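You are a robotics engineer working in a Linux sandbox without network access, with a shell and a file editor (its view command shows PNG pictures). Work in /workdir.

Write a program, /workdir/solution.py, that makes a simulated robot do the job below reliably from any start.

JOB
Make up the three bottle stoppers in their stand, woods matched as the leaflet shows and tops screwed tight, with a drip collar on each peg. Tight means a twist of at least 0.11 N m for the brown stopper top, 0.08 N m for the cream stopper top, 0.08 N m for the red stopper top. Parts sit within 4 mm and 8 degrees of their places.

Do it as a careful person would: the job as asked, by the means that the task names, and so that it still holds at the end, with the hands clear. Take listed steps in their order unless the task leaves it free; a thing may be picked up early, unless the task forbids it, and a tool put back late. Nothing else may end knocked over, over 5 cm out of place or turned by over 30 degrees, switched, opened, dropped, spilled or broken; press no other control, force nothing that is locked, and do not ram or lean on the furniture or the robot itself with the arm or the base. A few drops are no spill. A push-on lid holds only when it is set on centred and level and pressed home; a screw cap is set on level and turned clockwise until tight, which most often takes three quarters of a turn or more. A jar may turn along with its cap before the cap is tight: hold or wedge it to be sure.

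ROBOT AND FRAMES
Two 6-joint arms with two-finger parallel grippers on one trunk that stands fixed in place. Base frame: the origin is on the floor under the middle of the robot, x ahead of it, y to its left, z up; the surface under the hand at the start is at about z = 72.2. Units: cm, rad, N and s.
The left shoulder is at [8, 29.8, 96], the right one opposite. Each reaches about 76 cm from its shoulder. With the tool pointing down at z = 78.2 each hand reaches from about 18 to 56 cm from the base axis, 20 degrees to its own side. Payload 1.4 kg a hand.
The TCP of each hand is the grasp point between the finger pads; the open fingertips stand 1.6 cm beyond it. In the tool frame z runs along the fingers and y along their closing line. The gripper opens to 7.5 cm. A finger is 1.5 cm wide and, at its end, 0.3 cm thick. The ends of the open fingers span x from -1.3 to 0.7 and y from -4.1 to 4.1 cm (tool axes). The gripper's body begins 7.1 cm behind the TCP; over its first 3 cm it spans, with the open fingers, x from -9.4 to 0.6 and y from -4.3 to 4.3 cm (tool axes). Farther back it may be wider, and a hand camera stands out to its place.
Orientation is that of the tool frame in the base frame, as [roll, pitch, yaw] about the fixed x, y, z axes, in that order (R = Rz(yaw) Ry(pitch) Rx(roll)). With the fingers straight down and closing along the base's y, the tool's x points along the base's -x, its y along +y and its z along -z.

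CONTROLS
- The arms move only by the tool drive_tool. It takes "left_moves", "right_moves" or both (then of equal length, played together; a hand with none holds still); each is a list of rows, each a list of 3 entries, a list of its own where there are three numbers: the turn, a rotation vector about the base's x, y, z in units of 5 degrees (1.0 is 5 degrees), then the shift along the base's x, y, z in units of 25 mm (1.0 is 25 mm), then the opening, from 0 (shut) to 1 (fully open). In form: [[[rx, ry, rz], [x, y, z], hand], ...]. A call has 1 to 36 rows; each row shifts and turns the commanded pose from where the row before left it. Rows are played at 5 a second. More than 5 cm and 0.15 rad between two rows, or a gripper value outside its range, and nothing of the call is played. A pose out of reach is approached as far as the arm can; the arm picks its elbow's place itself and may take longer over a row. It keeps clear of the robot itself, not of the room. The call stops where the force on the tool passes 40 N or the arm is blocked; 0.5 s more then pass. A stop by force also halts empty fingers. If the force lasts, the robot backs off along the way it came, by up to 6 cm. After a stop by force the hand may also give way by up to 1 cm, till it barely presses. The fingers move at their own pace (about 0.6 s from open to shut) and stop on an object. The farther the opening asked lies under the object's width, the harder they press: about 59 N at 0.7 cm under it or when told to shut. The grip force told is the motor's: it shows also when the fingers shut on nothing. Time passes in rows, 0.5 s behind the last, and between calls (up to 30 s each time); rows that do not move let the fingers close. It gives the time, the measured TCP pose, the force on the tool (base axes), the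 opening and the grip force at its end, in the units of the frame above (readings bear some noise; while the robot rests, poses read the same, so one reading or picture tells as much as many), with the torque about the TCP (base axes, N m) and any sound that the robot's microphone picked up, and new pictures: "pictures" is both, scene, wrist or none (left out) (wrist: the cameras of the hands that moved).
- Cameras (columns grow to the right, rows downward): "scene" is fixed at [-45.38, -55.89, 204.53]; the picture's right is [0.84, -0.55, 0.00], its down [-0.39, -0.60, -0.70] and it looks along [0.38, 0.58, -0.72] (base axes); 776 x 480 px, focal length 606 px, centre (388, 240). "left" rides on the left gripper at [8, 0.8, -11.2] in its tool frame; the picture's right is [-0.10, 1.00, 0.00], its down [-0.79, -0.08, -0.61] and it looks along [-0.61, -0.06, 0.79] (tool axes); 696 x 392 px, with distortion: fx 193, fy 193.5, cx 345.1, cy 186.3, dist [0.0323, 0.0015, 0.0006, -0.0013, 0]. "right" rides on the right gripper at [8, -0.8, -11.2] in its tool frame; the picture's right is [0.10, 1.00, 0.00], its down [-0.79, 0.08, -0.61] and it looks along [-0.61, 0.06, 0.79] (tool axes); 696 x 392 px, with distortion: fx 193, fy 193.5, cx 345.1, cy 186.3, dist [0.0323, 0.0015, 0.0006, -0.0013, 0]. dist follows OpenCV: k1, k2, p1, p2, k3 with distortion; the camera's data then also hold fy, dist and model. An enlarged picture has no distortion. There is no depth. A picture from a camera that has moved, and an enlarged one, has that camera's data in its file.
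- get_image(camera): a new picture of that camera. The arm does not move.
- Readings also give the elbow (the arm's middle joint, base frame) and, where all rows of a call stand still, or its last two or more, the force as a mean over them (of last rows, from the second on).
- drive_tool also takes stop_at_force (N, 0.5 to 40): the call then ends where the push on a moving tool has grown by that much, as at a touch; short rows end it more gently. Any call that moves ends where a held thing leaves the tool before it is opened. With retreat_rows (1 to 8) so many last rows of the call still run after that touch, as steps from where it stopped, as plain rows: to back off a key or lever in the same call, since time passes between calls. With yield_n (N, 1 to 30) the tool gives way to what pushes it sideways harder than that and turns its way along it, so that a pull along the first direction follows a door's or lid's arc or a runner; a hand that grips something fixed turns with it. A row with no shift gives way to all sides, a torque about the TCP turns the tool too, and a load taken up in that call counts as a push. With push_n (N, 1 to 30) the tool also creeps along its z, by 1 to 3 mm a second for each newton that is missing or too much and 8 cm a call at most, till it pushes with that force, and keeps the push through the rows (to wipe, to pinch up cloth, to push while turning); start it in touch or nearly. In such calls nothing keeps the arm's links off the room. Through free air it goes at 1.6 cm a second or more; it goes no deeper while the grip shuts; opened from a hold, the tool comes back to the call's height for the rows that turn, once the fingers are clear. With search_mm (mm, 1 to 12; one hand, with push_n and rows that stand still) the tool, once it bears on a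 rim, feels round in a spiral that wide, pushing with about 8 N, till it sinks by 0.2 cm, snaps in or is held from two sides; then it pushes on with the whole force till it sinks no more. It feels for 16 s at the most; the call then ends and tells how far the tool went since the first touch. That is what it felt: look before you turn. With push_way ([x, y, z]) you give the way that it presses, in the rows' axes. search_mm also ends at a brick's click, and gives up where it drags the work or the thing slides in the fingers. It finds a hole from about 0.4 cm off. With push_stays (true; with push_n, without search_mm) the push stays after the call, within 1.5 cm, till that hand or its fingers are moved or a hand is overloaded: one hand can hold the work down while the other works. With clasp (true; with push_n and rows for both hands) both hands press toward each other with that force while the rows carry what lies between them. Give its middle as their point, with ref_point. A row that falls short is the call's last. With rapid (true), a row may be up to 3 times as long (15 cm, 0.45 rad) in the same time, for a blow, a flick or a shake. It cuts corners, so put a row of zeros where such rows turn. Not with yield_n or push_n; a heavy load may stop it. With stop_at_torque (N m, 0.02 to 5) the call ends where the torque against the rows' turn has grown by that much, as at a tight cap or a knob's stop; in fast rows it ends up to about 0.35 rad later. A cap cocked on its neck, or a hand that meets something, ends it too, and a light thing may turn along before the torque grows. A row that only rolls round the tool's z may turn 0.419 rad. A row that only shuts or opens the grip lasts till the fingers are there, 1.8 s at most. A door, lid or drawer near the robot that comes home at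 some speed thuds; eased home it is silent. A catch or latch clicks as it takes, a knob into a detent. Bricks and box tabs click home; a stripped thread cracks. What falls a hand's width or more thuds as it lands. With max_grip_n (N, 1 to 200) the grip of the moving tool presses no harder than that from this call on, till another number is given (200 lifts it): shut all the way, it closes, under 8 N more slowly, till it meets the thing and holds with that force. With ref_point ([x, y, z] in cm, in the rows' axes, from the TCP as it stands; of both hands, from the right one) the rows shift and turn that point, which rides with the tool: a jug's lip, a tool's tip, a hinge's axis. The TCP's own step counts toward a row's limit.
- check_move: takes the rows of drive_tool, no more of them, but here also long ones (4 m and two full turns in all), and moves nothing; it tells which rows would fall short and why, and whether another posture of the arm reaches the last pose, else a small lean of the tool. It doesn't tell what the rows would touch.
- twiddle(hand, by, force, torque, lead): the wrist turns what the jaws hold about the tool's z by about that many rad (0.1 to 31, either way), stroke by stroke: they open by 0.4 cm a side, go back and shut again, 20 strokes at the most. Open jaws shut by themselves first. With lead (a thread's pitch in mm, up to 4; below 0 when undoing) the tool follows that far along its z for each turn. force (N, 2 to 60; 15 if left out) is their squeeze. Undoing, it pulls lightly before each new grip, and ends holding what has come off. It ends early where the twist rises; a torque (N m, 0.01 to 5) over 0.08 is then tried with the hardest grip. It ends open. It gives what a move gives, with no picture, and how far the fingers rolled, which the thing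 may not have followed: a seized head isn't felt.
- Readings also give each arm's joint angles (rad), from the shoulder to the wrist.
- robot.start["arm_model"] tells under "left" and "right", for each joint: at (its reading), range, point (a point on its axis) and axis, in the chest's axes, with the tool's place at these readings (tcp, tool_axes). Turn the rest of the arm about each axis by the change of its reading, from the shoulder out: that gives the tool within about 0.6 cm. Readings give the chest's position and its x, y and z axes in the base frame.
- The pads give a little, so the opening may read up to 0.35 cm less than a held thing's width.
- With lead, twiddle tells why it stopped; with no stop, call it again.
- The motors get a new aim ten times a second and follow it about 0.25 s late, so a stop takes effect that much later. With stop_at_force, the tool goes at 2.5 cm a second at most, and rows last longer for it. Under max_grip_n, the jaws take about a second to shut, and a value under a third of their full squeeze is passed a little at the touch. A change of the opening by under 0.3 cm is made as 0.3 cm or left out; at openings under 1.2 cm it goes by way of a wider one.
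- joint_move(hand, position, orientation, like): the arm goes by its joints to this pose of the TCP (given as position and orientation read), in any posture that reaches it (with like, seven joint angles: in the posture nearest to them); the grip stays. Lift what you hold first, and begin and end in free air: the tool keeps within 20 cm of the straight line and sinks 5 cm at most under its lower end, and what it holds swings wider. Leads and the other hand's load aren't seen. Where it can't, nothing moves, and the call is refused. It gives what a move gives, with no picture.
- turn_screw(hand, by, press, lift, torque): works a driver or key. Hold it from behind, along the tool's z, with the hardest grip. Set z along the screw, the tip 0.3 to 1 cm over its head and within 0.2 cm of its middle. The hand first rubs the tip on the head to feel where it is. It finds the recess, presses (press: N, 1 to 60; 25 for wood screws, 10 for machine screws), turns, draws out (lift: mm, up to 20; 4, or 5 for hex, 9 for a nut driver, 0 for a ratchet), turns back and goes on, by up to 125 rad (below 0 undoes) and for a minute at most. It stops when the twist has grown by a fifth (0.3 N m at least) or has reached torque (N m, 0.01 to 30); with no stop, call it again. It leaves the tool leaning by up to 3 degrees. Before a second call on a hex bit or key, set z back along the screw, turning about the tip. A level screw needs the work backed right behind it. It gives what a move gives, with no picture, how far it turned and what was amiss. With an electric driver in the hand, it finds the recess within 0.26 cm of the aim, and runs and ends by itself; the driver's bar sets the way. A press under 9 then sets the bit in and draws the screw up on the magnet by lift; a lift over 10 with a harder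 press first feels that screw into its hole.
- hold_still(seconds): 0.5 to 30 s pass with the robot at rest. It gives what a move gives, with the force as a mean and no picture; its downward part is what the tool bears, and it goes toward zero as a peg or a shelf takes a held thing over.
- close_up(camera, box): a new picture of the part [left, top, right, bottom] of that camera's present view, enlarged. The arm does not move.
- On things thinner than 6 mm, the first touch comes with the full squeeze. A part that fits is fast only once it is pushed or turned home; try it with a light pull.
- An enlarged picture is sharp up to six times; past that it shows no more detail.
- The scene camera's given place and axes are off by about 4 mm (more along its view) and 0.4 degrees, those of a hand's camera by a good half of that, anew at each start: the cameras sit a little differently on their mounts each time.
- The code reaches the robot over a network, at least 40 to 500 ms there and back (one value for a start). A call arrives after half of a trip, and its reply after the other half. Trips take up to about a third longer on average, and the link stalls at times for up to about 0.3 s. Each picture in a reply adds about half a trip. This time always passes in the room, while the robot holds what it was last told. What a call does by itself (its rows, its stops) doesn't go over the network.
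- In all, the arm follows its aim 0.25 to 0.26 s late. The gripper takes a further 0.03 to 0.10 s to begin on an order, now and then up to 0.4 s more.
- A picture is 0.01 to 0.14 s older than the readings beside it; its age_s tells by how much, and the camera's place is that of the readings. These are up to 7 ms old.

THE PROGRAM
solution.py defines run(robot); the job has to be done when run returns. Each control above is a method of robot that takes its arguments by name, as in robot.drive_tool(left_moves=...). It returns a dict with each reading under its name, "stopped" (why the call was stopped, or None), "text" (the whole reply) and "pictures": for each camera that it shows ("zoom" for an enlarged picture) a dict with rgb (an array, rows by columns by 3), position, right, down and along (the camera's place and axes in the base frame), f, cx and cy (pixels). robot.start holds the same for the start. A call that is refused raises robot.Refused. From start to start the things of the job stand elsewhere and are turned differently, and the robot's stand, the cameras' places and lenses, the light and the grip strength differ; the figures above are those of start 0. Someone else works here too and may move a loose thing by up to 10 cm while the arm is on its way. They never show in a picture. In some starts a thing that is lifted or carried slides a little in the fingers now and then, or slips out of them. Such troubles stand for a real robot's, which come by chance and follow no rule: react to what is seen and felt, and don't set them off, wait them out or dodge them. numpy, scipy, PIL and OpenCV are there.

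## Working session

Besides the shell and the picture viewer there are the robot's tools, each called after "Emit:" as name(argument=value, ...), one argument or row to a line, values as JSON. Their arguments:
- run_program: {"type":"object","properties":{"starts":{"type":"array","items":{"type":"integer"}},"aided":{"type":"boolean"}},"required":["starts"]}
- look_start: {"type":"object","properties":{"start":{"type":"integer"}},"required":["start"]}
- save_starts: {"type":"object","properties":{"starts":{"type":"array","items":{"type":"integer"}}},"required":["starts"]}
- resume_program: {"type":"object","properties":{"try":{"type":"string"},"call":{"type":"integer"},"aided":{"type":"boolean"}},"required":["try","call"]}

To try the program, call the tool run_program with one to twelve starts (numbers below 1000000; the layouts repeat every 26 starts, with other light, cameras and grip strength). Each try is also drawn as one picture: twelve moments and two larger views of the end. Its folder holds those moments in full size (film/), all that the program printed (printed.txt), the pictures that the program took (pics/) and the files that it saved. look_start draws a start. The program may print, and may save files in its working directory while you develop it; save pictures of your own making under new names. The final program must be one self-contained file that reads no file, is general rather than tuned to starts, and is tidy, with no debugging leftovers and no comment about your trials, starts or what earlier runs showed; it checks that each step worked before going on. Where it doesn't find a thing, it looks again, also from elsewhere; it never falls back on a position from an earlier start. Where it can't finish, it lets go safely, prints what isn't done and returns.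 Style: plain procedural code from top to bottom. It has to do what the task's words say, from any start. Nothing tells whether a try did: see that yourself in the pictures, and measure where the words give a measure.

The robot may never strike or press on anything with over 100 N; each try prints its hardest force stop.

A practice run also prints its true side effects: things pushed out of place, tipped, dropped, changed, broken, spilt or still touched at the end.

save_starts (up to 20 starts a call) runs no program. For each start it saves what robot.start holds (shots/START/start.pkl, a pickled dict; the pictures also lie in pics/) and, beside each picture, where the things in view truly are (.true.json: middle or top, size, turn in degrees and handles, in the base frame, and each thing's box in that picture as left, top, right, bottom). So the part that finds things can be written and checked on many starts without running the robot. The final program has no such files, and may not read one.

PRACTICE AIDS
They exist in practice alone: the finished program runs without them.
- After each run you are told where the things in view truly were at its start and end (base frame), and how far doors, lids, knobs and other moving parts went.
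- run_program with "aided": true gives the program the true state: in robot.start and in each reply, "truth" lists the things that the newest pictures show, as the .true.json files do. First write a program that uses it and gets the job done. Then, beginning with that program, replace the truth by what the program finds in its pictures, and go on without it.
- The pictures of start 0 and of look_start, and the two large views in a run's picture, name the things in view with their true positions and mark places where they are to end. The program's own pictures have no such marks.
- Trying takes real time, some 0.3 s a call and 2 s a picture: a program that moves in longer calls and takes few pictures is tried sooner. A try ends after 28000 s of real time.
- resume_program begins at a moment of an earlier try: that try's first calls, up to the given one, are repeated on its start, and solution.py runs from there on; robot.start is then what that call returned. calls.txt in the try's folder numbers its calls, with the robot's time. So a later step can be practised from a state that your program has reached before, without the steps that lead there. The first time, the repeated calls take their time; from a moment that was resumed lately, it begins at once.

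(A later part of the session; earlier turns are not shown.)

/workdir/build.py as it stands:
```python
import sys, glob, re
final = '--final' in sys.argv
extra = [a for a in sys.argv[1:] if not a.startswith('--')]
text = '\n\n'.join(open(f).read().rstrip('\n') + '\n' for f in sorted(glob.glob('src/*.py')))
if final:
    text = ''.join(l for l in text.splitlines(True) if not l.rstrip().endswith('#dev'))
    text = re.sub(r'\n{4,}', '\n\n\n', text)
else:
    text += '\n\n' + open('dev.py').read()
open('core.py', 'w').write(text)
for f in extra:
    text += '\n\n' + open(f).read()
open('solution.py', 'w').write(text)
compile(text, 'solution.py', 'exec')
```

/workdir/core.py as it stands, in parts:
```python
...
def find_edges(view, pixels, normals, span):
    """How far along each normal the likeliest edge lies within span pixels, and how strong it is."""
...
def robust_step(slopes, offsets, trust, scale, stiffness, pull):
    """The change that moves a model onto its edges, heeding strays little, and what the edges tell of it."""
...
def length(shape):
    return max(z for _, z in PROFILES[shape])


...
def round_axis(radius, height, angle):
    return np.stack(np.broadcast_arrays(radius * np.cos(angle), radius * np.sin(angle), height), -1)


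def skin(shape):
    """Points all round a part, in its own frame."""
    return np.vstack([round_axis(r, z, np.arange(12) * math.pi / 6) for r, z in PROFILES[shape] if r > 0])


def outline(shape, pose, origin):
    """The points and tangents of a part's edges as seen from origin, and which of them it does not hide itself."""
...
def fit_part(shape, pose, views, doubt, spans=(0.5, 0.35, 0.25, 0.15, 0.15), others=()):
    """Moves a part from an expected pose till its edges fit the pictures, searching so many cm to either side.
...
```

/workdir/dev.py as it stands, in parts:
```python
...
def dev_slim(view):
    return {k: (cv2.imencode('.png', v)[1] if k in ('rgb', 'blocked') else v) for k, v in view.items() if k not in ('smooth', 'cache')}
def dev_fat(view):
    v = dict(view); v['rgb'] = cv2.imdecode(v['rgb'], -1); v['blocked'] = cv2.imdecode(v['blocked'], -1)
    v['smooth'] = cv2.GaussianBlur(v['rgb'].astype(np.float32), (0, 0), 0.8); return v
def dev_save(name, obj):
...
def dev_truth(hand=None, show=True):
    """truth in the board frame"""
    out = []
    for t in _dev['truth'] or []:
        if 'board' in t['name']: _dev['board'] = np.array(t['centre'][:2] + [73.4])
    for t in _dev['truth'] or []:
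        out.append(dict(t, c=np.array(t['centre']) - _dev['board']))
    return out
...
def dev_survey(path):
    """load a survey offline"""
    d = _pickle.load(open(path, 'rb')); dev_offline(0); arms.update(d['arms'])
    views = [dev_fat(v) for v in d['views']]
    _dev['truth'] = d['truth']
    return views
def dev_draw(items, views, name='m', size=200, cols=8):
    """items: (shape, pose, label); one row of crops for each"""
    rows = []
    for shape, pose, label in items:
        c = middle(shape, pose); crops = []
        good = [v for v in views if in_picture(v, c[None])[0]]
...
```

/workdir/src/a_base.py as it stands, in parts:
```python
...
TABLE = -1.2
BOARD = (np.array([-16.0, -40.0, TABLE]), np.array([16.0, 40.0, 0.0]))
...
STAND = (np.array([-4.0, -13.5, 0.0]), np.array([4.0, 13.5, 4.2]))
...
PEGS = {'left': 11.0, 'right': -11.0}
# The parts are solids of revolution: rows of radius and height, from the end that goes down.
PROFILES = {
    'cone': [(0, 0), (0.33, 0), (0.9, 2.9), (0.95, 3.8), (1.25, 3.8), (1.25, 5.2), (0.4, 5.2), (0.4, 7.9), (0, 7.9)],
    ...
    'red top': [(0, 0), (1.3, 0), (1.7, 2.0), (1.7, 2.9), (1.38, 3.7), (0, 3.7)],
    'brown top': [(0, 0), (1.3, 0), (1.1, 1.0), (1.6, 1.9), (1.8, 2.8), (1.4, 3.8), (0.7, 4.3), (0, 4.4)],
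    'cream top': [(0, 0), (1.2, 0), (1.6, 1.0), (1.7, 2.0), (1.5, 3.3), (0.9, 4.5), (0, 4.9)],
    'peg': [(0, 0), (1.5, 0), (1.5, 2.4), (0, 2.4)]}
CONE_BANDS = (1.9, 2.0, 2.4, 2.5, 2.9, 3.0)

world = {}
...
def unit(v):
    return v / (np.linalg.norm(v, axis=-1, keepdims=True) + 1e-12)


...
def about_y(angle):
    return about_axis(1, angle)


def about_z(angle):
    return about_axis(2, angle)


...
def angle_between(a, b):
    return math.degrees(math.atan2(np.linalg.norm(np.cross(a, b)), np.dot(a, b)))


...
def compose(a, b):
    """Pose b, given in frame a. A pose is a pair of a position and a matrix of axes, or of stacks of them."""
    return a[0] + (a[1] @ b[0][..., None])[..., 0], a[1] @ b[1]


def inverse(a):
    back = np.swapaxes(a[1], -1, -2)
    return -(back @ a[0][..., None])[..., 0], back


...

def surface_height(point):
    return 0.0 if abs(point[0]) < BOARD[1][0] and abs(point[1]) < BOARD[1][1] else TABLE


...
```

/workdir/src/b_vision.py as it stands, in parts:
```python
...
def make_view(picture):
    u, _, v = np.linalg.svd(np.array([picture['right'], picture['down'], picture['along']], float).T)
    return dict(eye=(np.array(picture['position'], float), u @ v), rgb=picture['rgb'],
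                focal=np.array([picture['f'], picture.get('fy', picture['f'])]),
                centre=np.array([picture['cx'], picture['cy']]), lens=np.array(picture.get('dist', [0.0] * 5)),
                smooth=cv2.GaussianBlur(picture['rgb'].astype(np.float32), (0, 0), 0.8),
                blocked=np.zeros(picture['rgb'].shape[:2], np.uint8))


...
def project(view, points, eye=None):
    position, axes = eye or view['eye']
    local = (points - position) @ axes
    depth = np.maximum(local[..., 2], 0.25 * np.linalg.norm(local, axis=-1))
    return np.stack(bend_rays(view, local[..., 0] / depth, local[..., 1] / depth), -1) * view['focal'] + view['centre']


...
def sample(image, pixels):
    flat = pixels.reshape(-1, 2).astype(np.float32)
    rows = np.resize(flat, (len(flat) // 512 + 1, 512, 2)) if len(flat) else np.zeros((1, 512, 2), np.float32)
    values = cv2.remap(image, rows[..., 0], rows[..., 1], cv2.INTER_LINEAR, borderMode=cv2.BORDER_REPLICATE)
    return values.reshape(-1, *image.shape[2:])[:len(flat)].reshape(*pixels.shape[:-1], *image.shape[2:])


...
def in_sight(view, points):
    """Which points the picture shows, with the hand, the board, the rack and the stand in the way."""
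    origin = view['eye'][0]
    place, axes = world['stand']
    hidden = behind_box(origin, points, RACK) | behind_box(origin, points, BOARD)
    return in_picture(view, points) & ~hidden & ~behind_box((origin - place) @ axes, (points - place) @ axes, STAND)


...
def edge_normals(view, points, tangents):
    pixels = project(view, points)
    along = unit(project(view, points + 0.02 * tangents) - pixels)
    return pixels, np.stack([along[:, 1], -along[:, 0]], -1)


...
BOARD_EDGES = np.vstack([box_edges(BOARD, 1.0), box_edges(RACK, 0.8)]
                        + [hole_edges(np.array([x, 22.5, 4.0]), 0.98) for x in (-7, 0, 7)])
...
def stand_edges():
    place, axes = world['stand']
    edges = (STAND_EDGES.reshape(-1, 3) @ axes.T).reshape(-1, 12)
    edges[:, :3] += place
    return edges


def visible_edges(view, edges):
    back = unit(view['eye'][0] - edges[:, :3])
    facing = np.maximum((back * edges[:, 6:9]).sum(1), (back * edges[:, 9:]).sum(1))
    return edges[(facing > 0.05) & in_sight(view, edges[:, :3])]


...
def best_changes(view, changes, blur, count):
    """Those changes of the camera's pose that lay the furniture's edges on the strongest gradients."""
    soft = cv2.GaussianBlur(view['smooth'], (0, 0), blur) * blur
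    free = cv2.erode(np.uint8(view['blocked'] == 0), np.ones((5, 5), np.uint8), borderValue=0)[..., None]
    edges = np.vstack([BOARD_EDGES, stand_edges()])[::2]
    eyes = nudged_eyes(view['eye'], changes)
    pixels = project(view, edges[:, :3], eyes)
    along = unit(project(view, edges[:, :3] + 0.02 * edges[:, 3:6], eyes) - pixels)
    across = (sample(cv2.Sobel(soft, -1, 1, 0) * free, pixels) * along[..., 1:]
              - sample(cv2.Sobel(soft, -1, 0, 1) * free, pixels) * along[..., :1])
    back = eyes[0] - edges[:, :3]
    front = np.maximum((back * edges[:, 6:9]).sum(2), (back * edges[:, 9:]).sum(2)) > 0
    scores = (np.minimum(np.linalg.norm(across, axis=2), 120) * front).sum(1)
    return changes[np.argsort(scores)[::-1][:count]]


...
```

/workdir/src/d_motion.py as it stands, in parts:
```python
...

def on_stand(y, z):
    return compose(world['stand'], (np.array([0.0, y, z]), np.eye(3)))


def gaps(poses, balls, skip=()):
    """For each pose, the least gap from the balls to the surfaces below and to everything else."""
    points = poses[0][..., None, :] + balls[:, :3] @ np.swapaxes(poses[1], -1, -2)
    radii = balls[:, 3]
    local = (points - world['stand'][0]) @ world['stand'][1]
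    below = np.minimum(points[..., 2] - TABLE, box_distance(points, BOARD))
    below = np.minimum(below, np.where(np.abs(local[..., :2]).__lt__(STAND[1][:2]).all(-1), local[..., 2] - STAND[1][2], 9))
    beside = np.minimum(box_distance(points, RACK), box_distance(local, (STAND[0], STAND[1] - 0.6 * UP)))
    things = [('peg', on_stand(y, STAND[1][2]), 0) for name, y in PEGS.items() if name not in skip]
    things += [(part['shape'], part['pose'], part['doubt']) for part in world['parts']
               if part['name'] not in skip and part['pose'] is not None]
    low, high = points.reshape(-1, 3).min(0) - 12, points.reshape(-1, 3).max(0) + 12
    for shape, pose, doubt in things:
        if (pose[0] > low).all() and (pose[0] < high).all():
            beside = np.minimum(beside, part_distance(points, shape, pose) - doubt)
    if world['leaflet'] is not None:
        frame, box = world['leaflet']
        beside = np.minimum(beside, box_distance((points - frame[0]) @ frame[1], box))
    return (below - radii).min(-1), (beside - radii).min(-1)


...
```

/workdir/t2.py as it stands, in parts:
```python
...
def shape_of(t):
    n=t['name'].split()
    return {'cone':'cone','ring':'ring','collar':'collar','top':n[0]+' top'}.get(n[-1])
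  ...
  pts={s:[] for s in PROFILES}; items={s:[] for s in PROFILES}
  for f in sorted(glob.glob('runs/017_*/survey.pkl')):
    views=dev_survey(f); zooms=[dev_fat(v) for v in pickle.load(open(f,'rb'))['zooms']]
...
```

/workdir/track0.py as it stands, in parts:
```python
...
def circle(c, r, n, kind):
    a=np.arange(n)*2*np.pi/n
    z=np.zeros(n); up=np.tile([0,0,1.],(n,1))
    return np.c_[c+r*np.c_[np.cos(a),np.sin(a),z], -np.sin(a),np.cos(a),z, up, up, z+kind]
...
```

View /workdir/v/m1.png

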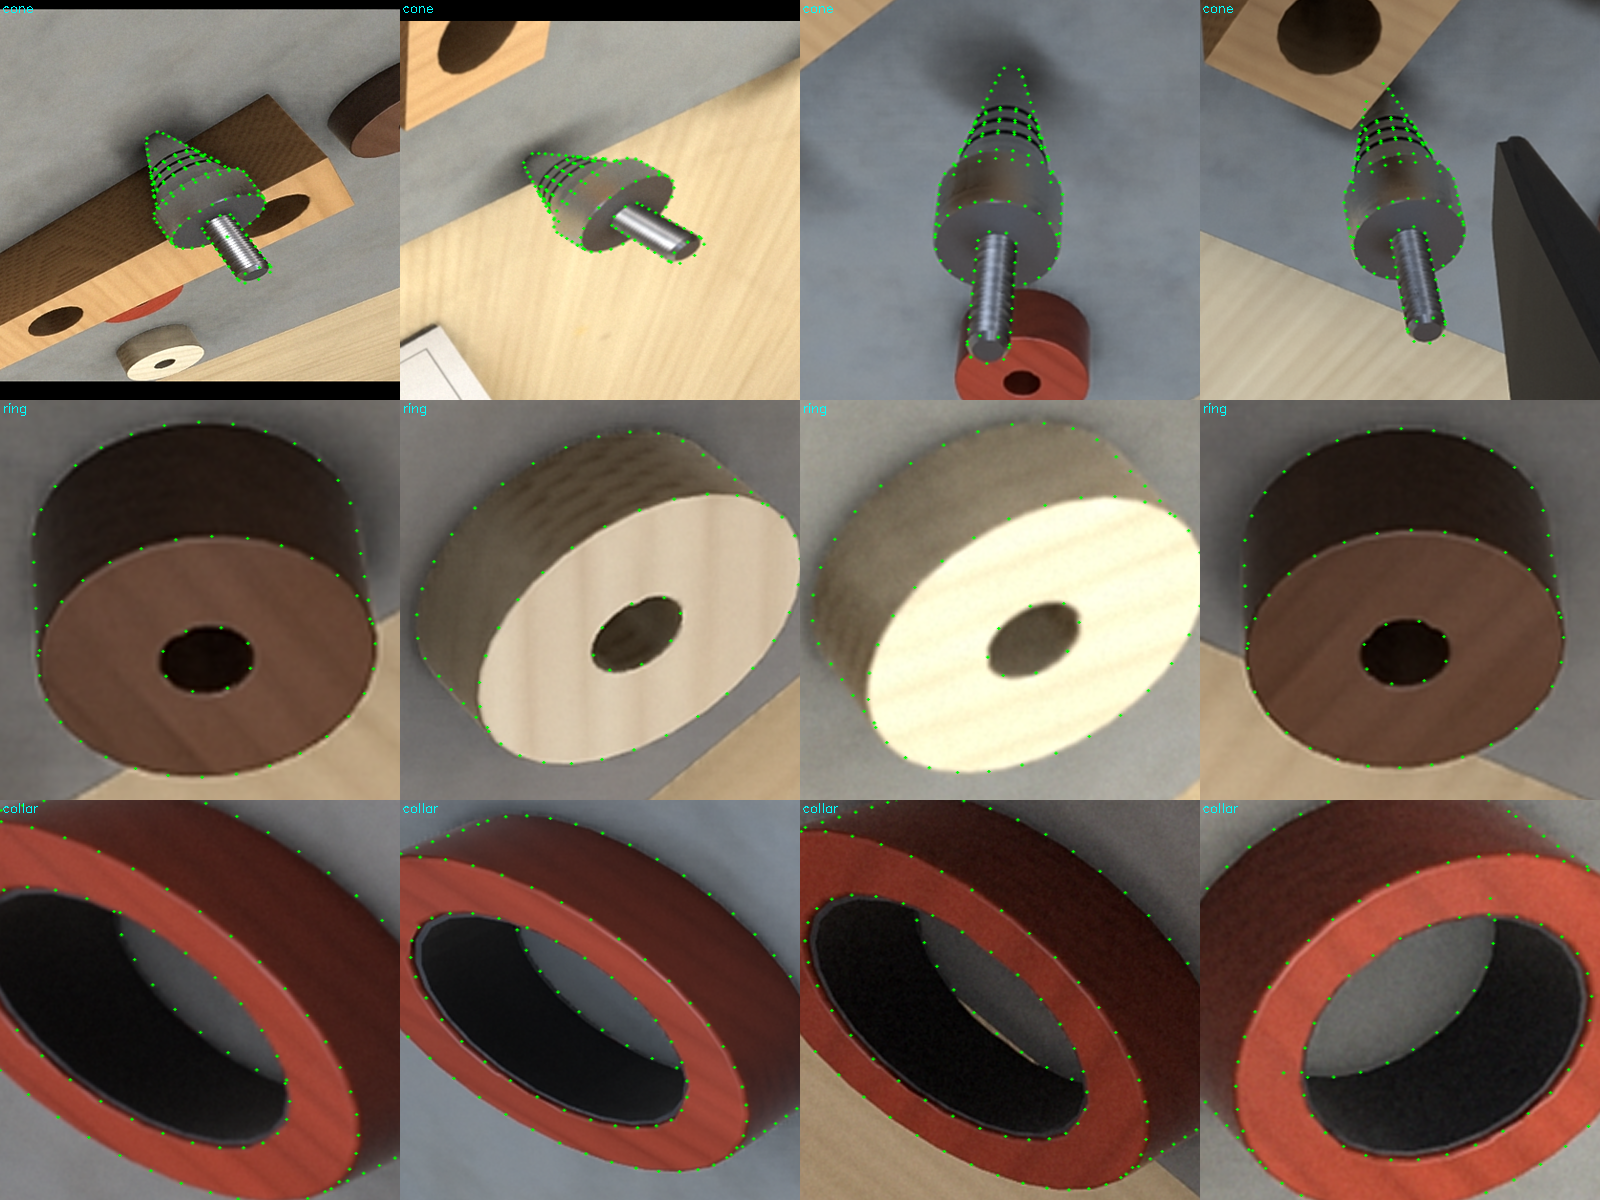

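```bash
cd /workdir; python - <<'E'
s=open('src/a_base.py').read()
a=s.index("PROFILES = {"); b=s.index("CONE_BANDS")
s=s[:a]+'''BORE = [(0, 1.5), (0.4, 1.5), (0.4, 0)]
PROFILES = {
    'cone': [(0, 0), (0.23, 0), (0.95, 3.0), (1.0, 3.8), (1.24, 3.8), (1.24, 5.2), (0.39, 5.2), (0.39, 7.75),
             (0.3, 7.9), (0, 7.9)],
    'ring': [(0.44, 0), (1.58, 0), (1.58, 1.6), (0.44, 1.6)],
    'collar': [(1.62, 0), (2.38, 0), (2.38, 2.0), (1.62, 2.0)],
    'red top': BORE + [(1.29, 0), (1.33, 0.35), (1.52, 0.7), (1.65, 1.4), (1.7, 2.1), (1.69, 2.8), (1.56, 3.4),
                       (1.39, 3.7), (0, 3.7)],
    'brown top': BORE + [(1.29, 0), (1.28, 0.3), (1.13, 0.7), (1.17, 1.1), (1.39, 1.5), (1.7, 2.1), (1.79, 2.75),
                         (1.67, 3.35), (1.32, 3.9), (0.71, 4.29), (0, 4.4)],
    'cream top': BORE + [(1.3, 0), (1.555, 0.55), (1.69, 1.3), (1.7, 2.1), (1.58, 2.9), (1.345, 3.7), (1.01, 4.35),
                         (0.58, 4.78), (0, 4.9)],
    'peg': [(0, 0), (1.5, 0), (1.5, 2.15), (1.3, 2.4), (0, 2.4)]}
'''+s[b:]
s=s.replace('''def surface_height(point):
    return 0.0 if abs(point[0]) < BOARD[1][0] and abs(point[1]) < BOARD[1][1] else TABLE
''','''def surface_height(points, margin=0.0):
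    return np.where((np.abs(points[..., :2]) < BOARD[1][:2] - margin).all(-1), 0.0, TABLE)


def on_stand(y, z):
    return compose(world['stand'], (np.array([0.0, y, z]), np.eye(3)))
''')
open('src/a_base.py','w').write(s)
s=open('src/d_motion.py').read()
a=s.index('def on_stand'); b=s.index('def gaps')
s=s[:a]+s[b:]
open('src/d_motion.py','w').write(s)
E
cat > src/c_search.py <<'E'
# ---------------------------------------------------------------- finding the parts

# The ways that each shape may lie: the tilt of its axis, and into how many headings that is split.
POSTURES = {'cone': ((0, 1), (64, 30), (77, 30), (91, 30)), 'ring': ((0, 1), (36, 10), (65, 12), (90, 16)),
            'collar': ((0, 1), (26, 10), (60, 12), (90, 16)), 'red top': ((0, 1), (80, 14), (105, 14), (180, 1)),
            'brown top': ((0, 1), (72, 18), (100, 18)), 'cream top': ((0, 1), (70, 14), (90, 18), (110, 14))}

# The woods and the steel against the grey board: logarithms of red to green, green to blue and brightness.
COLOURS = {'red': (0.95, 0.15, -0.55), 'brown': (0.38, 0.22, -0.6), 'cream': (0.08, 0.2, 0.35), 'steel': (0.02, 0.05, 0.0)}
COLOUR_SPREADS = {'red': (0.22, 0.15, 0.3), 'brown': (0.1, 0.1, 0.25), 'cream': (0.05, 0.08, 0.25), 'steel': (0.07, 0.1, 0.45)}
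KIT = [('cone', 'steel')] * 3 + [('collar', 'red')] * 2 + [(shape, wood) for wood in ('brown', 'cream', 'red')
                                                           for shape in ('ring', wood + ' top')]


def pegs():
    return [('peg', on_stand(y, STAND[1][2])) for y in PEGS.values()]


def gradients(view, blur):
    """The products of a picture's gradients across and down, relative to its brightness."""
    if blur not in view['gradients']:
        soft = cv2.GaussianBlur(view['smooth'], (0, 0), blur)
        gain = 100 / (50 + soft.mean(2, keepdims=True)) * math.hypot(blur, 1.1) / 8
        across, down = cv2.Sobel(soft, -1, 1, 0) * gain, cv2.Sobel(soft, -1, 0, 1) * gain
        view['gradients'][blur] = np.dstack([(across * across).sum(2), (across * down).sum(2), (down * down).sum(2)])
    return view['gradients'][blur]


def busy_spots(views, known):
    """Places on the board and the table where the pictures agree on edges that no known thing accounts for."""
    grid = np.stack(np.meshgrid(np.arange(-24, 32, 0.25), np.arange(-58, 58, 0.25), [0.0], indexing='ij'), -1)[:, :, 0]
    grid[..., 2] = surface_height(grid) + 1.5
    furniture = np.vstack([BOARD_EDGES, stand_edges()])
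    total, weight = 0.0, 0.0
    for view in views:
        tensor = gradients(view, 0.7)
        busy = np.clip(np.sqrt(tensor[..., 0] + tensor[..., 2]) / 8 - 0.7, 0, 1)
        edges = visible_edges(view, furniture)
        for a, b in zip(*[np.int32(np.rint(project(view, edges[:, :3] + way * edges[:, 3:6]))) for way in (-0.55, 0.55)]):
            cv2.line(busy, a, b, 0, 5)
        for shape, pose in known:
            cv2.fillConvexPoly(busy, cv2.convexHull(np.int32(project(view, pose[0] + skin(shape) @ pose[1].T))), 0)
        busy[cv2.dilate(view['blocked'], np.ones((7, 7), np.uint8)) > 0] = 0
        far = np.linalg.norm(grid - view['eye'][0], axis=-1)
        seen = np.float32(in_sight(view, grid) & (far < 55))
        shown = cv2.GaussianBlur(seen, (0, 0), 5)
        density = cv2.GaussianBlur(sample(busy, project(view, grid)) * seen, (0, 0), 5) / (shown + 0.01) * 25 / far
        trust = shown ** 3 * (25 / far) ** 2
        total, weight = total + trust * np.log(0.02 + density), weight + trust
    vote = np.float32(np.exp((total + 0.3 * math.log(0.02)) / (weight + 0.3)))
    peaks = (vote == cv2.dilate(vote, np.ones((13, 13), np.uint8))) & (vote > 0.045)
    world['vote'] = vote  #dev
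    return grid[peaks][np.argsort(-vote[peaks])][:36]


def best_views(views, point, count):
    showing = [view for view in views if in_sight(view, point + np.array([[1, 0, 0], [0, 1, 0], [-1, -1, 1]])).sum() > 1]
    return sorted(showing, key=lambda view: np.linalg.norm(view['eye'][0] - point) / view['focal'][0])[:count]


def likely_poses(shape, spot, views, count):
    """The resting poses round a spot in which a shape lays its edges on the strongest gradients, with their scores."""
    axes = np.array([about_z(2 * math.pi * i / ways) @ about_y(math.radians(tilt))
                     for tilt, ways in POSTURES[shape] for i in range(ways)])
    half = axes[:, :, 2] * length(shape) / 2
    reach_out = 3.0 if shape == 'cone' else 2.0
    steps = np.array([(x, y, 0.0) for x in np.arange(-reach_out, reach_out + 0.1, 0.4)
                      for y in np.arange(-reach_out, reach_out + 0.1, 0.4) if math.hypot(x, y) < reach_out + 0.2])
    hull = skin(shape)[::2] @ np.swapaxes(axes, 1, 2) - half[:, None]
    centres = spot * (1, 1, 0) + steps + np.zeros((len(axes), 1, 1))
    centres[..., 2] = (surface_height(centres[:, :, None] + hull[:, None], 0.3) - hull[:, None, :, 2]).max(-1)
    usual = np.median(centres, 1)
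    scores = np.zeros(centres.shape[:2])
    for view in views:
        points, tangents, shown = outline(shape, (usual - half, axes), view['eye'][0])
        which = np.nonzero(shown & in_sight(view, points) & (np.arange(shown.shape[1]) % 2 == 0))
        pixels, normals = edge_normals(view, points[which], tangents[which])
        shifts = project(view, centres) - project(view, usual)[:, None]
        blur = float(np.clip(round(0.13 * view['focal'][0] / np.linalg.norm(view['eye'][0] - spot)), 1, 8))
        tensor = sample(gradients(view, blur), np.float32(pixels)[:, None] + np.float32(shifts)[which[0]])
        x, y = np.float32(normals.T)[:, :, None]
        across = tensor[..., 0] * x * x + 2 * tensor[..., 1] * x * y + tensor[..., 2] * y * y
        strength = np.sqrt(np.maximum(3 * across - 2 * (tensor[..., 0] + tensor[..., 2]), 0))
        scores += np.float32(which[0] == np.arange(len(axes))[:, None]) @ (strength / (strength + 7) - 0.3)
    best = []
    for i in np.argsort(-scores.max(1)):
        if len(best) < count and all(angle_between(axes[i, :, 2], pose[1][:, 2]) > 40 for _, pose in best):
            best.append((scores[i].max(), (centres[i, scores[i].argmax()] - half[i], axes[i])))
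    return best


def board_grey(view):
    if 'grey' not in view:
        points = np.array([(x, y, 0.0) for x in np.arange(-15, 15.1, 1.5) for y in np.arange(-39, 39.1, 1.5)])
        seen = sample(view['smooth'], project(view, points[in_sight(view, points)]))
        view['grey'] = np.median(seen, 0) if len(seen) > 40 else None
    return view['grey']


def colour_of(shape, pose, views):
    """The colour of a part's outer faces that look up, against the board's grey."""
    corners = np.array(PROFILES[shape], float)
    steps = np.roll(corners, -1, 0) - corners
    angles = np.arange(16) * math.pi / 8
    faces = [(corner + step * share, unit(step[::-1] * (1, -1))) for corner, step in zip(corners, steps)
             for share in (0.35, 0.65) if step[1] >= 0 and np.linalg.norm(step) > 0.5]
    points = pose[0] + np.vstack([round_axis(*place, angles) for place, _ in faces]) @ pose[1].T
    normals = np.vstack([round_axis(*normal, angles) for _, normal in faces]) @ pose[1].T
    colours = []
    for view in views:
        good = ((unit(view['eye'][0] - points) * normals).sum(1) > 0.35) & in_sight(view, points)
        good &= normals[:, 2] > min(0.4, normals[good, 2].max(initial=0) - 0.1)
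        if good.sum() > 4 and board_grey(view) is not None:
            red, green, blue = np.log((np.median(sample(view['smooth'], project(view, points[good])), 0) + 3)
                                      / board_grey(view))
            colours.append((red - green, green - blue, (red + green + blue) / 3))
    return np.median(colours, 0) if colours else None


def colour_miss(colour, wood):
    return 3.0 if colour is None else float(np.linalg.norm((colour - COLOURS[wood]) / COLOUR_SPREADS[wood]))


LOOSE = np.diag([0.5, 0.5, 0.3, 0.2, 0.2, 0.2]) ** 2


def candidates(views, wanted, known, spots):
    """Fitted parts of the wanted kinds at the spots, the most convincing first."""
    found = []
    for spot in spots:
        near = best_views(views, spot, 5)
        guesses = [(score, shape, pose) for shape in sorted({shape for shape, _ in wanted})
                   for score, pose in likely_poses(shape, spot, near, 3)] if len(near) > 1 else []
        for score, shape, pose in guesses:
            if score <= max(0.0, 0.25 * max(guess[0] for guess in guesses)):
                continue
            pose, share, count = fit_part(shape, pose, near, LOOSE, others=known)
            colour = colour_of(shape, pose, near)
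            for wood in {wood for kind, wood in wanted if kind == shape}:
                found.append(dict(shape=shape, wood=wood, pose=pose, share=share, count=count, colour=colour, score=score,
                                  merit=share - 0.04 * max(0.0, colour_miss(colour, wood) - 1.5)))
    return sorted(found, key=lambda part: -part['merit'])
E
sed -i "s/blocked=np.zeros(picture\['rgb'\].shape\[:2\], np.uint8))/blocked=np.zeros(picture['rgb'].shape[:2], np.uint8), gradients={})/" src/b_vision.py
sed -i "s/if k not in ('smooth', 'cache')/if k not in ('smooth', 'gradients')/; s/(0, 0), 0.8); return v/(0, 0), 0.8); v['gradients'] = {}; return v/" dev.py
python - <<'E'
s=open('/workdir/dev.py').read()
s=s.replace("""    views = [dev_fat(v) for v in d['views']]
""","""    views = [dev_fat(v) for v in d['views']]
    for v in views:
        half = v['width']/2
        for side in (-1, 1):
            c = [(x, side*(half+out), z) for x, z, th in ((0.9, 1.8, 0.5), (-0.7, 1.8, 0.5), (0.9, -4.5, 2.6), (0.9, -6.0, 2.6), (-9.4, -4.2, 1.0)) for out in (-0.05, th)]
            e = compose(inverse(v['reading']), v['given'])
            cv2.fillConvexPoly(v['blocked'], cv2.convexHull(np.round(project(v, np.array(c), e)).astype(np.int32)), 255)
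""")
open('/workdir/dev.py','w').write(s)
E
python build.py; cat > t4.py <<'E'
from t2 import *
import time
ims=[]
for f in sorted(glob.glob('runs/0[01][867]_*/survey.pkl')):
    if '007' in f: continue
    views=dev_survey(f); t0=time.time()
    spots=busy_spots(views,pegs())
    vote=world['vote']; s=f+' %d %.1fs'%(len(spots),time.time()-t0)
    im=cv2.cvtColor(np.uint8(np.clip(vote*1000,0,255)),cv2.COLOR_GRAY2BGR)
    for t in dev_truth():
        if not shape_of(t): continue
        d=np.linalg.norm((spots-t['c'])[:,:2],axis=1); i=d.argmin(); p=spots[i]
        s+=' %s:%d/%.1f/%d'%(shape_of(t)[:2],i,d[i],100*vote[int((p[0]+24)*4),int((p[1]+58)*4)])
        cv2.circle(im,(int((t['c'][1]+58)*4),int((t['c'][0]+24)*4)),9,(0,255,0))
    for p in spots: cv2.circle(im,(int((p[1]+58)*4),int((p[0]+24)*4)),1,(0,0,255),-1)
    ims.append(im); print(s[9:].replace('/survey.pkl',''))
cv2.imwrite('v/m.png',np.vstack([np.hstack(ims[i:i+4]) for i in range(0,20,4)]))
E
python t4.py
```

```text
start0 36 1.4s co:9/0.7/19 ri:8/0.7/20 co:4/0.7/26 ri:7/0.1/21 co:10/0.8/18 ri:2/0.5/29 co:1/0.6/33 co:0/1.0/33 br:3/0.6/28 cr:5/1.9/25 re:6/0.0/23
start1 36 1.3s co:12/0.7/16 ri:2/0.7/24 co:13/0.4/15 ri:8/1.1/19 co:7/0.4/20 ri:6/0.2/21 co:0/1.2/30 co:9/1.4/18 br:1/1.5/27 cr:3/0.9/21 re:5/0.7/21
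start2 36 1.4s co:3/0.4/24 ri:0/0.2/27 co:10/0.5/15 ri:8/1.6/19 co:9/0.4/17 ri:4/0.7/24 co:5/1.6/23 co:1/0.8/26 br:6/1.2/23 cr:7/0.8/22 re:2/0.7/25
start3 36 1.3s co:2/0.4/26 ri:4/0.1/25 co:8/1.1/19 ri:3/0.4/26 co:22/0.4/13 ri:13/0.2/16 co:0/0.6/38 co:1/1.5/31 br:6/1.2/21 cr:7/0.7/20 re:10/1.3/17
start10 36 1.3s co:6/0.4/21 ri:7/0.3/20 co:4/0.8/23 ri:10/0.7/16 co:8/0.5/19 ri:2/0.4/24 co:0/1.6/27 co:3/1.2/23 br:5/1.8/21 cr:9/1.4/18 re:1/0.6/24
start12 36 1.2s co:9/0.7/19 ri:2/0.3/26 co:12/0.4/17 ri:6/1.4/22 co:10/0.5/18 ri:3/0.5/26 co:4/1.7/25 co:1/2.0/29 br:0/0.5/29 cr:5/0.9/24 re:13/1.8/17
start14 32 1.3s co:9/0.8/21 ri:2/0.1/29 co:12/0.4/18 ri:3/0.6/26 co:8/0.5/21 ri:10/0.3/21 co:0/0.7/30 co:5/1.2/24 br:1/0.9/29 cr:4/1.5/26 re:6/1.1/24
start15 36 1.3s co:8/0.2/23 ri:0/0.4/28 co:14/1.4/15 ri:6/0.4/23 co:10/0.5/16 ri:15/0.5/14 co:5/0.9/24 co:7/2.3/23 br:3/0.9/25 cr:1/1.6/26 re:4/0.5/24
start17 35 1.3s co:8/0.9/18 ri:31/0.7/9 co:19/0.5/13 ri:3/0.3/23 co:4/0.9/23 ri:6/1.5/22 co:0/1.4/28 co:2/1.7/25 br:5/0.6/22 cr:1/1.3/25 re:10/1.3/14
start18 36 1.3s co:13/2.8/15 ri:8/0.3/20 co:0/0.8/33 ri:2/0.6/29 co:24/2.7/12 ri:4/0.9/27 co:11/1.4/18 co:5/1.2/26 br:1/1.6/30 cr:6/0.6/25 re:3/0.3/27
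start19 36 1.3s co:22/0.6/13 ri:4/0.6/23 co:5/0.4/23 ri:7/1.4/21 co:11/0.8/18 ri:6/0.7/22 co:8/1.6/21 co:1/1.6/25 br:0/1.6/29 cr:3/1.9/24 re:2/0.7/25
start20 35 1.2s co:8/0.1/18 ri:3/0.3/29 co:6/0.3/20 ri:4/0.6/29 co:24/0.3/12 ri:11/2.0/17 co:1/1.2/36 co:0/0.5/36 br:5/0.8/29 cr:2/1.6/32 re:15/2.1/14
start22 36 1.2s co:12/0.7/18 ri:3/0.3/24 co:2/0.7/25 ri:10/0.1/20 co:5/0.1/22 ri:6/0.2/22 co:1/1.2/26 co:0/0.2/36 br:4/1.2/23 cr:8/1.2/21 re:11/2.2/19
start23 36 1.2s co:25/3.2/13 ri:15/0.9/15 co:6/0.6/21 ri:1/0.4/28 co:11/1.1/19 ri:5/0.2/22 co:0/1.3/29 co:4/2.3/22 br:2/0.2/27 cr:12/2.1/19 re:7/0.4/20
start24 36 1.2s co:18/0.6/13 ri:3/0.6/25 co:1/0.6/27 ri:7/0.4/19 co:4/0.4/24 ri:9/0.3/18 co:5/1.8/24 co:0/0.9/27 br:17/2.4/13 cr:6/1.6/24 re:2/0.8/26
start25 36 1.2s co:5/0.5/22 ri:10/6.4/18 co:11/0.2/17 ri:3/0.7/24 co:10/0.8/18 ri:7/0.2/21 co:0/0.4/37 co:6/1.8/22 br:2/0.7/25 cr:1/1.5/31 re:4/0.9/23
start13 36 1.2s co:9/0.2/20 ri:4/0.5/24 co:26/5.8/11 ri:1/0.3/28 co:24/3.3/12 ri:6/0.3/22 co:0/0.3/37 co:2/1.9/26 br:7/0.9/21 cr:5/1.3/22 re:3/0.5/25
start16 36 1.2s co:4/0.6/24 ri:3/0.1/24 co:9/0.6/18 ri:5/1.3/23 co:30/2.1/11 ri:8/0.1/18 co:1/0.6/31 co:0/1.6/32 br:11/1.6/18 cr:6/0.7/23 re:2/0.4/24
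start5 36 1.2s co:22/0.9/12 ri:4/0.7/23 co:12/0.5/14 ri:8/0.5/15 co:0/0.9/27 ri:5/1.2/22 co:6/1.4/21 co:3/1.0/25 br:2/0.8/26 cr:1/1.1/26 re:11/0.9/15
start7 36 1.3s co:7/0.4/19 ri:4/0.3/24 co:35/1.4/8 ri:3/0.5/25 co:5/0.3/22 ri:11/1.1/17 co:1/1.0/34 co:0/0.4/36 br:2/1.4/26 cr:10/1.4/17 re:6/0.6/21
```

View /workdir/v/m.png

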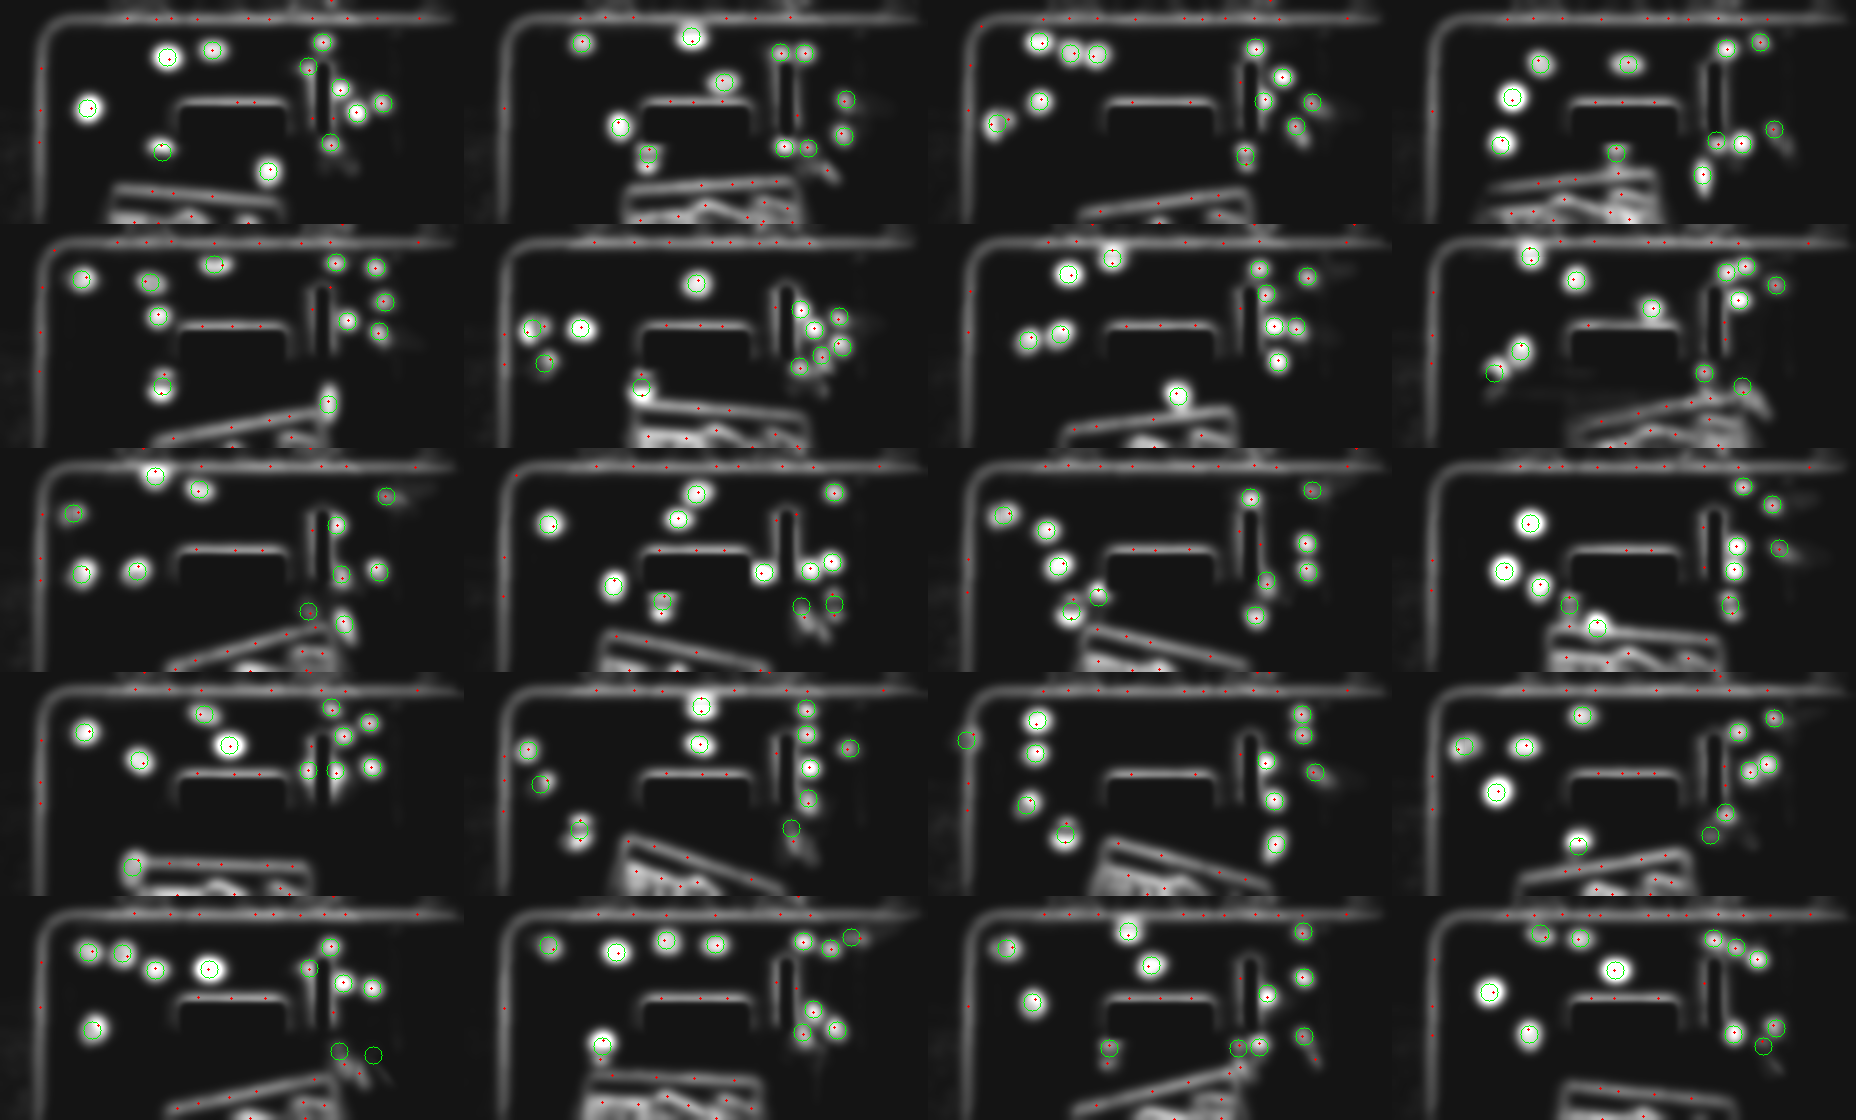

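```bash
cd /workdir; cat > t5.py <<'E'
from t2 import *
from scipy.optimize import minimize
data=[]
for f in sorted(glob.glob('runs/01[67]_*/survey.pkl'))[:8]:
    views=dev_survey(f); L=[t for t in dev_truth() if 'leaflet' in t['name']]
    if L: data.append((views,L[0]))
def edges(p):
    x0,z0,x1,z1,w=p; E=[]
    for t in np.linspace(-1,1,30)[1:-1]:
        E+=[(x0,t*w,z0,0,1,0),(x1,t*w,z1,0,1,0)]
        s=(t+1)/2
        E+=[(x0+s*(x1-x0),k*w,z0+s*(z1-z0),x1-x0,0,z1-z0) for k in(-1,1)]
    return np.array(E)
def frame(L): return L['c']*(1,1,0)+(0,0,TABLE),about_z(np.radians(L['yaw']+90))
p=np.array([-9.4,0.4,4.5,26.4,21])
for span in (10,6,4,3,2):
    A=[];b=[]
    for views,L in data:
        F=frame(L)
        for v in views:
            E=edges(p); P=F[0]+E[:,:3]@F[1].T; ok=in_sight(v,P)
            if ok.sum()<10: continue
            px,n=edge_normals(v,P[ok],unit(E[ok,3:]@F[1].T)); off,st=find_edges(v,px,n,span)
            J=np.array([((project(v,F[0]+edges(p+0.01*e)[ok,:3]@F[1].T)-px)*n).sum(1)/0.01 for e in np.eye(5)]).T
            A.append(J[st>6]); b.append(off[st>6])
    A=np.vstack(A);b=np.concatenate(b); d,_,r=robust_step(A,b,np.ones(len(b)),span*.25,np.eye(5),np.zeros(5)); p+=d; print(p,np.median(np.abs(r)))
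views,L=data[0]; F=frame(L); ims=[]
for v in views:
    E=edges(p); P=F[0]+E[:,:3]@F[1].T; ok=in_sight(v,P)
    if ok.sum()<40: continue
    im=v['rgb'].copy()
    for q in project(v,P[ok]): cv2.circle(im,tuple(np.int32(q)),1,(0,255,0),-1)
    ims.append(im)
cv2.imwrite('v/m.png',np.vstack([np.hstack(ims[:2]),np.hstack(ims[2:4])])[...,::-1])
E
python t5.py
```

```text
[-9.58  0.62  5.05 26.7  21.04] 0.38107265345341457
[-9.6   0.64  5.14 26.8  21.05] 0.3320658945649504
[-9.61  0.64  5.14 26.8  21.05] 0.3255676318878022
[-9.6   0.64  5.15 26.8  21.06] 0.32301526366760147
[-9.59  0.63  5.15 26.81 21.07] 0.31695672295170746Traceback (most recent call last):
  File "/workdir/t5.py", line 34, in <module>
    cv2.imwrite('v/m.png',np.vstack([np.hstack(ims[:2]),np.hstack(ims[2:4])])[...,::-1])
                                                        ~~~~~~~~~^^^^^^^^^^
    return _nx.concatenate(arrs, 1, dtype=dtype, casting=casting)
           ~~~~~~~~~~~~~~~^^^^^^^^^^^^^^^^^^^^^^^^^^^^^^^^^^^^^^^
ValueError: need at least one array to concatenate
```

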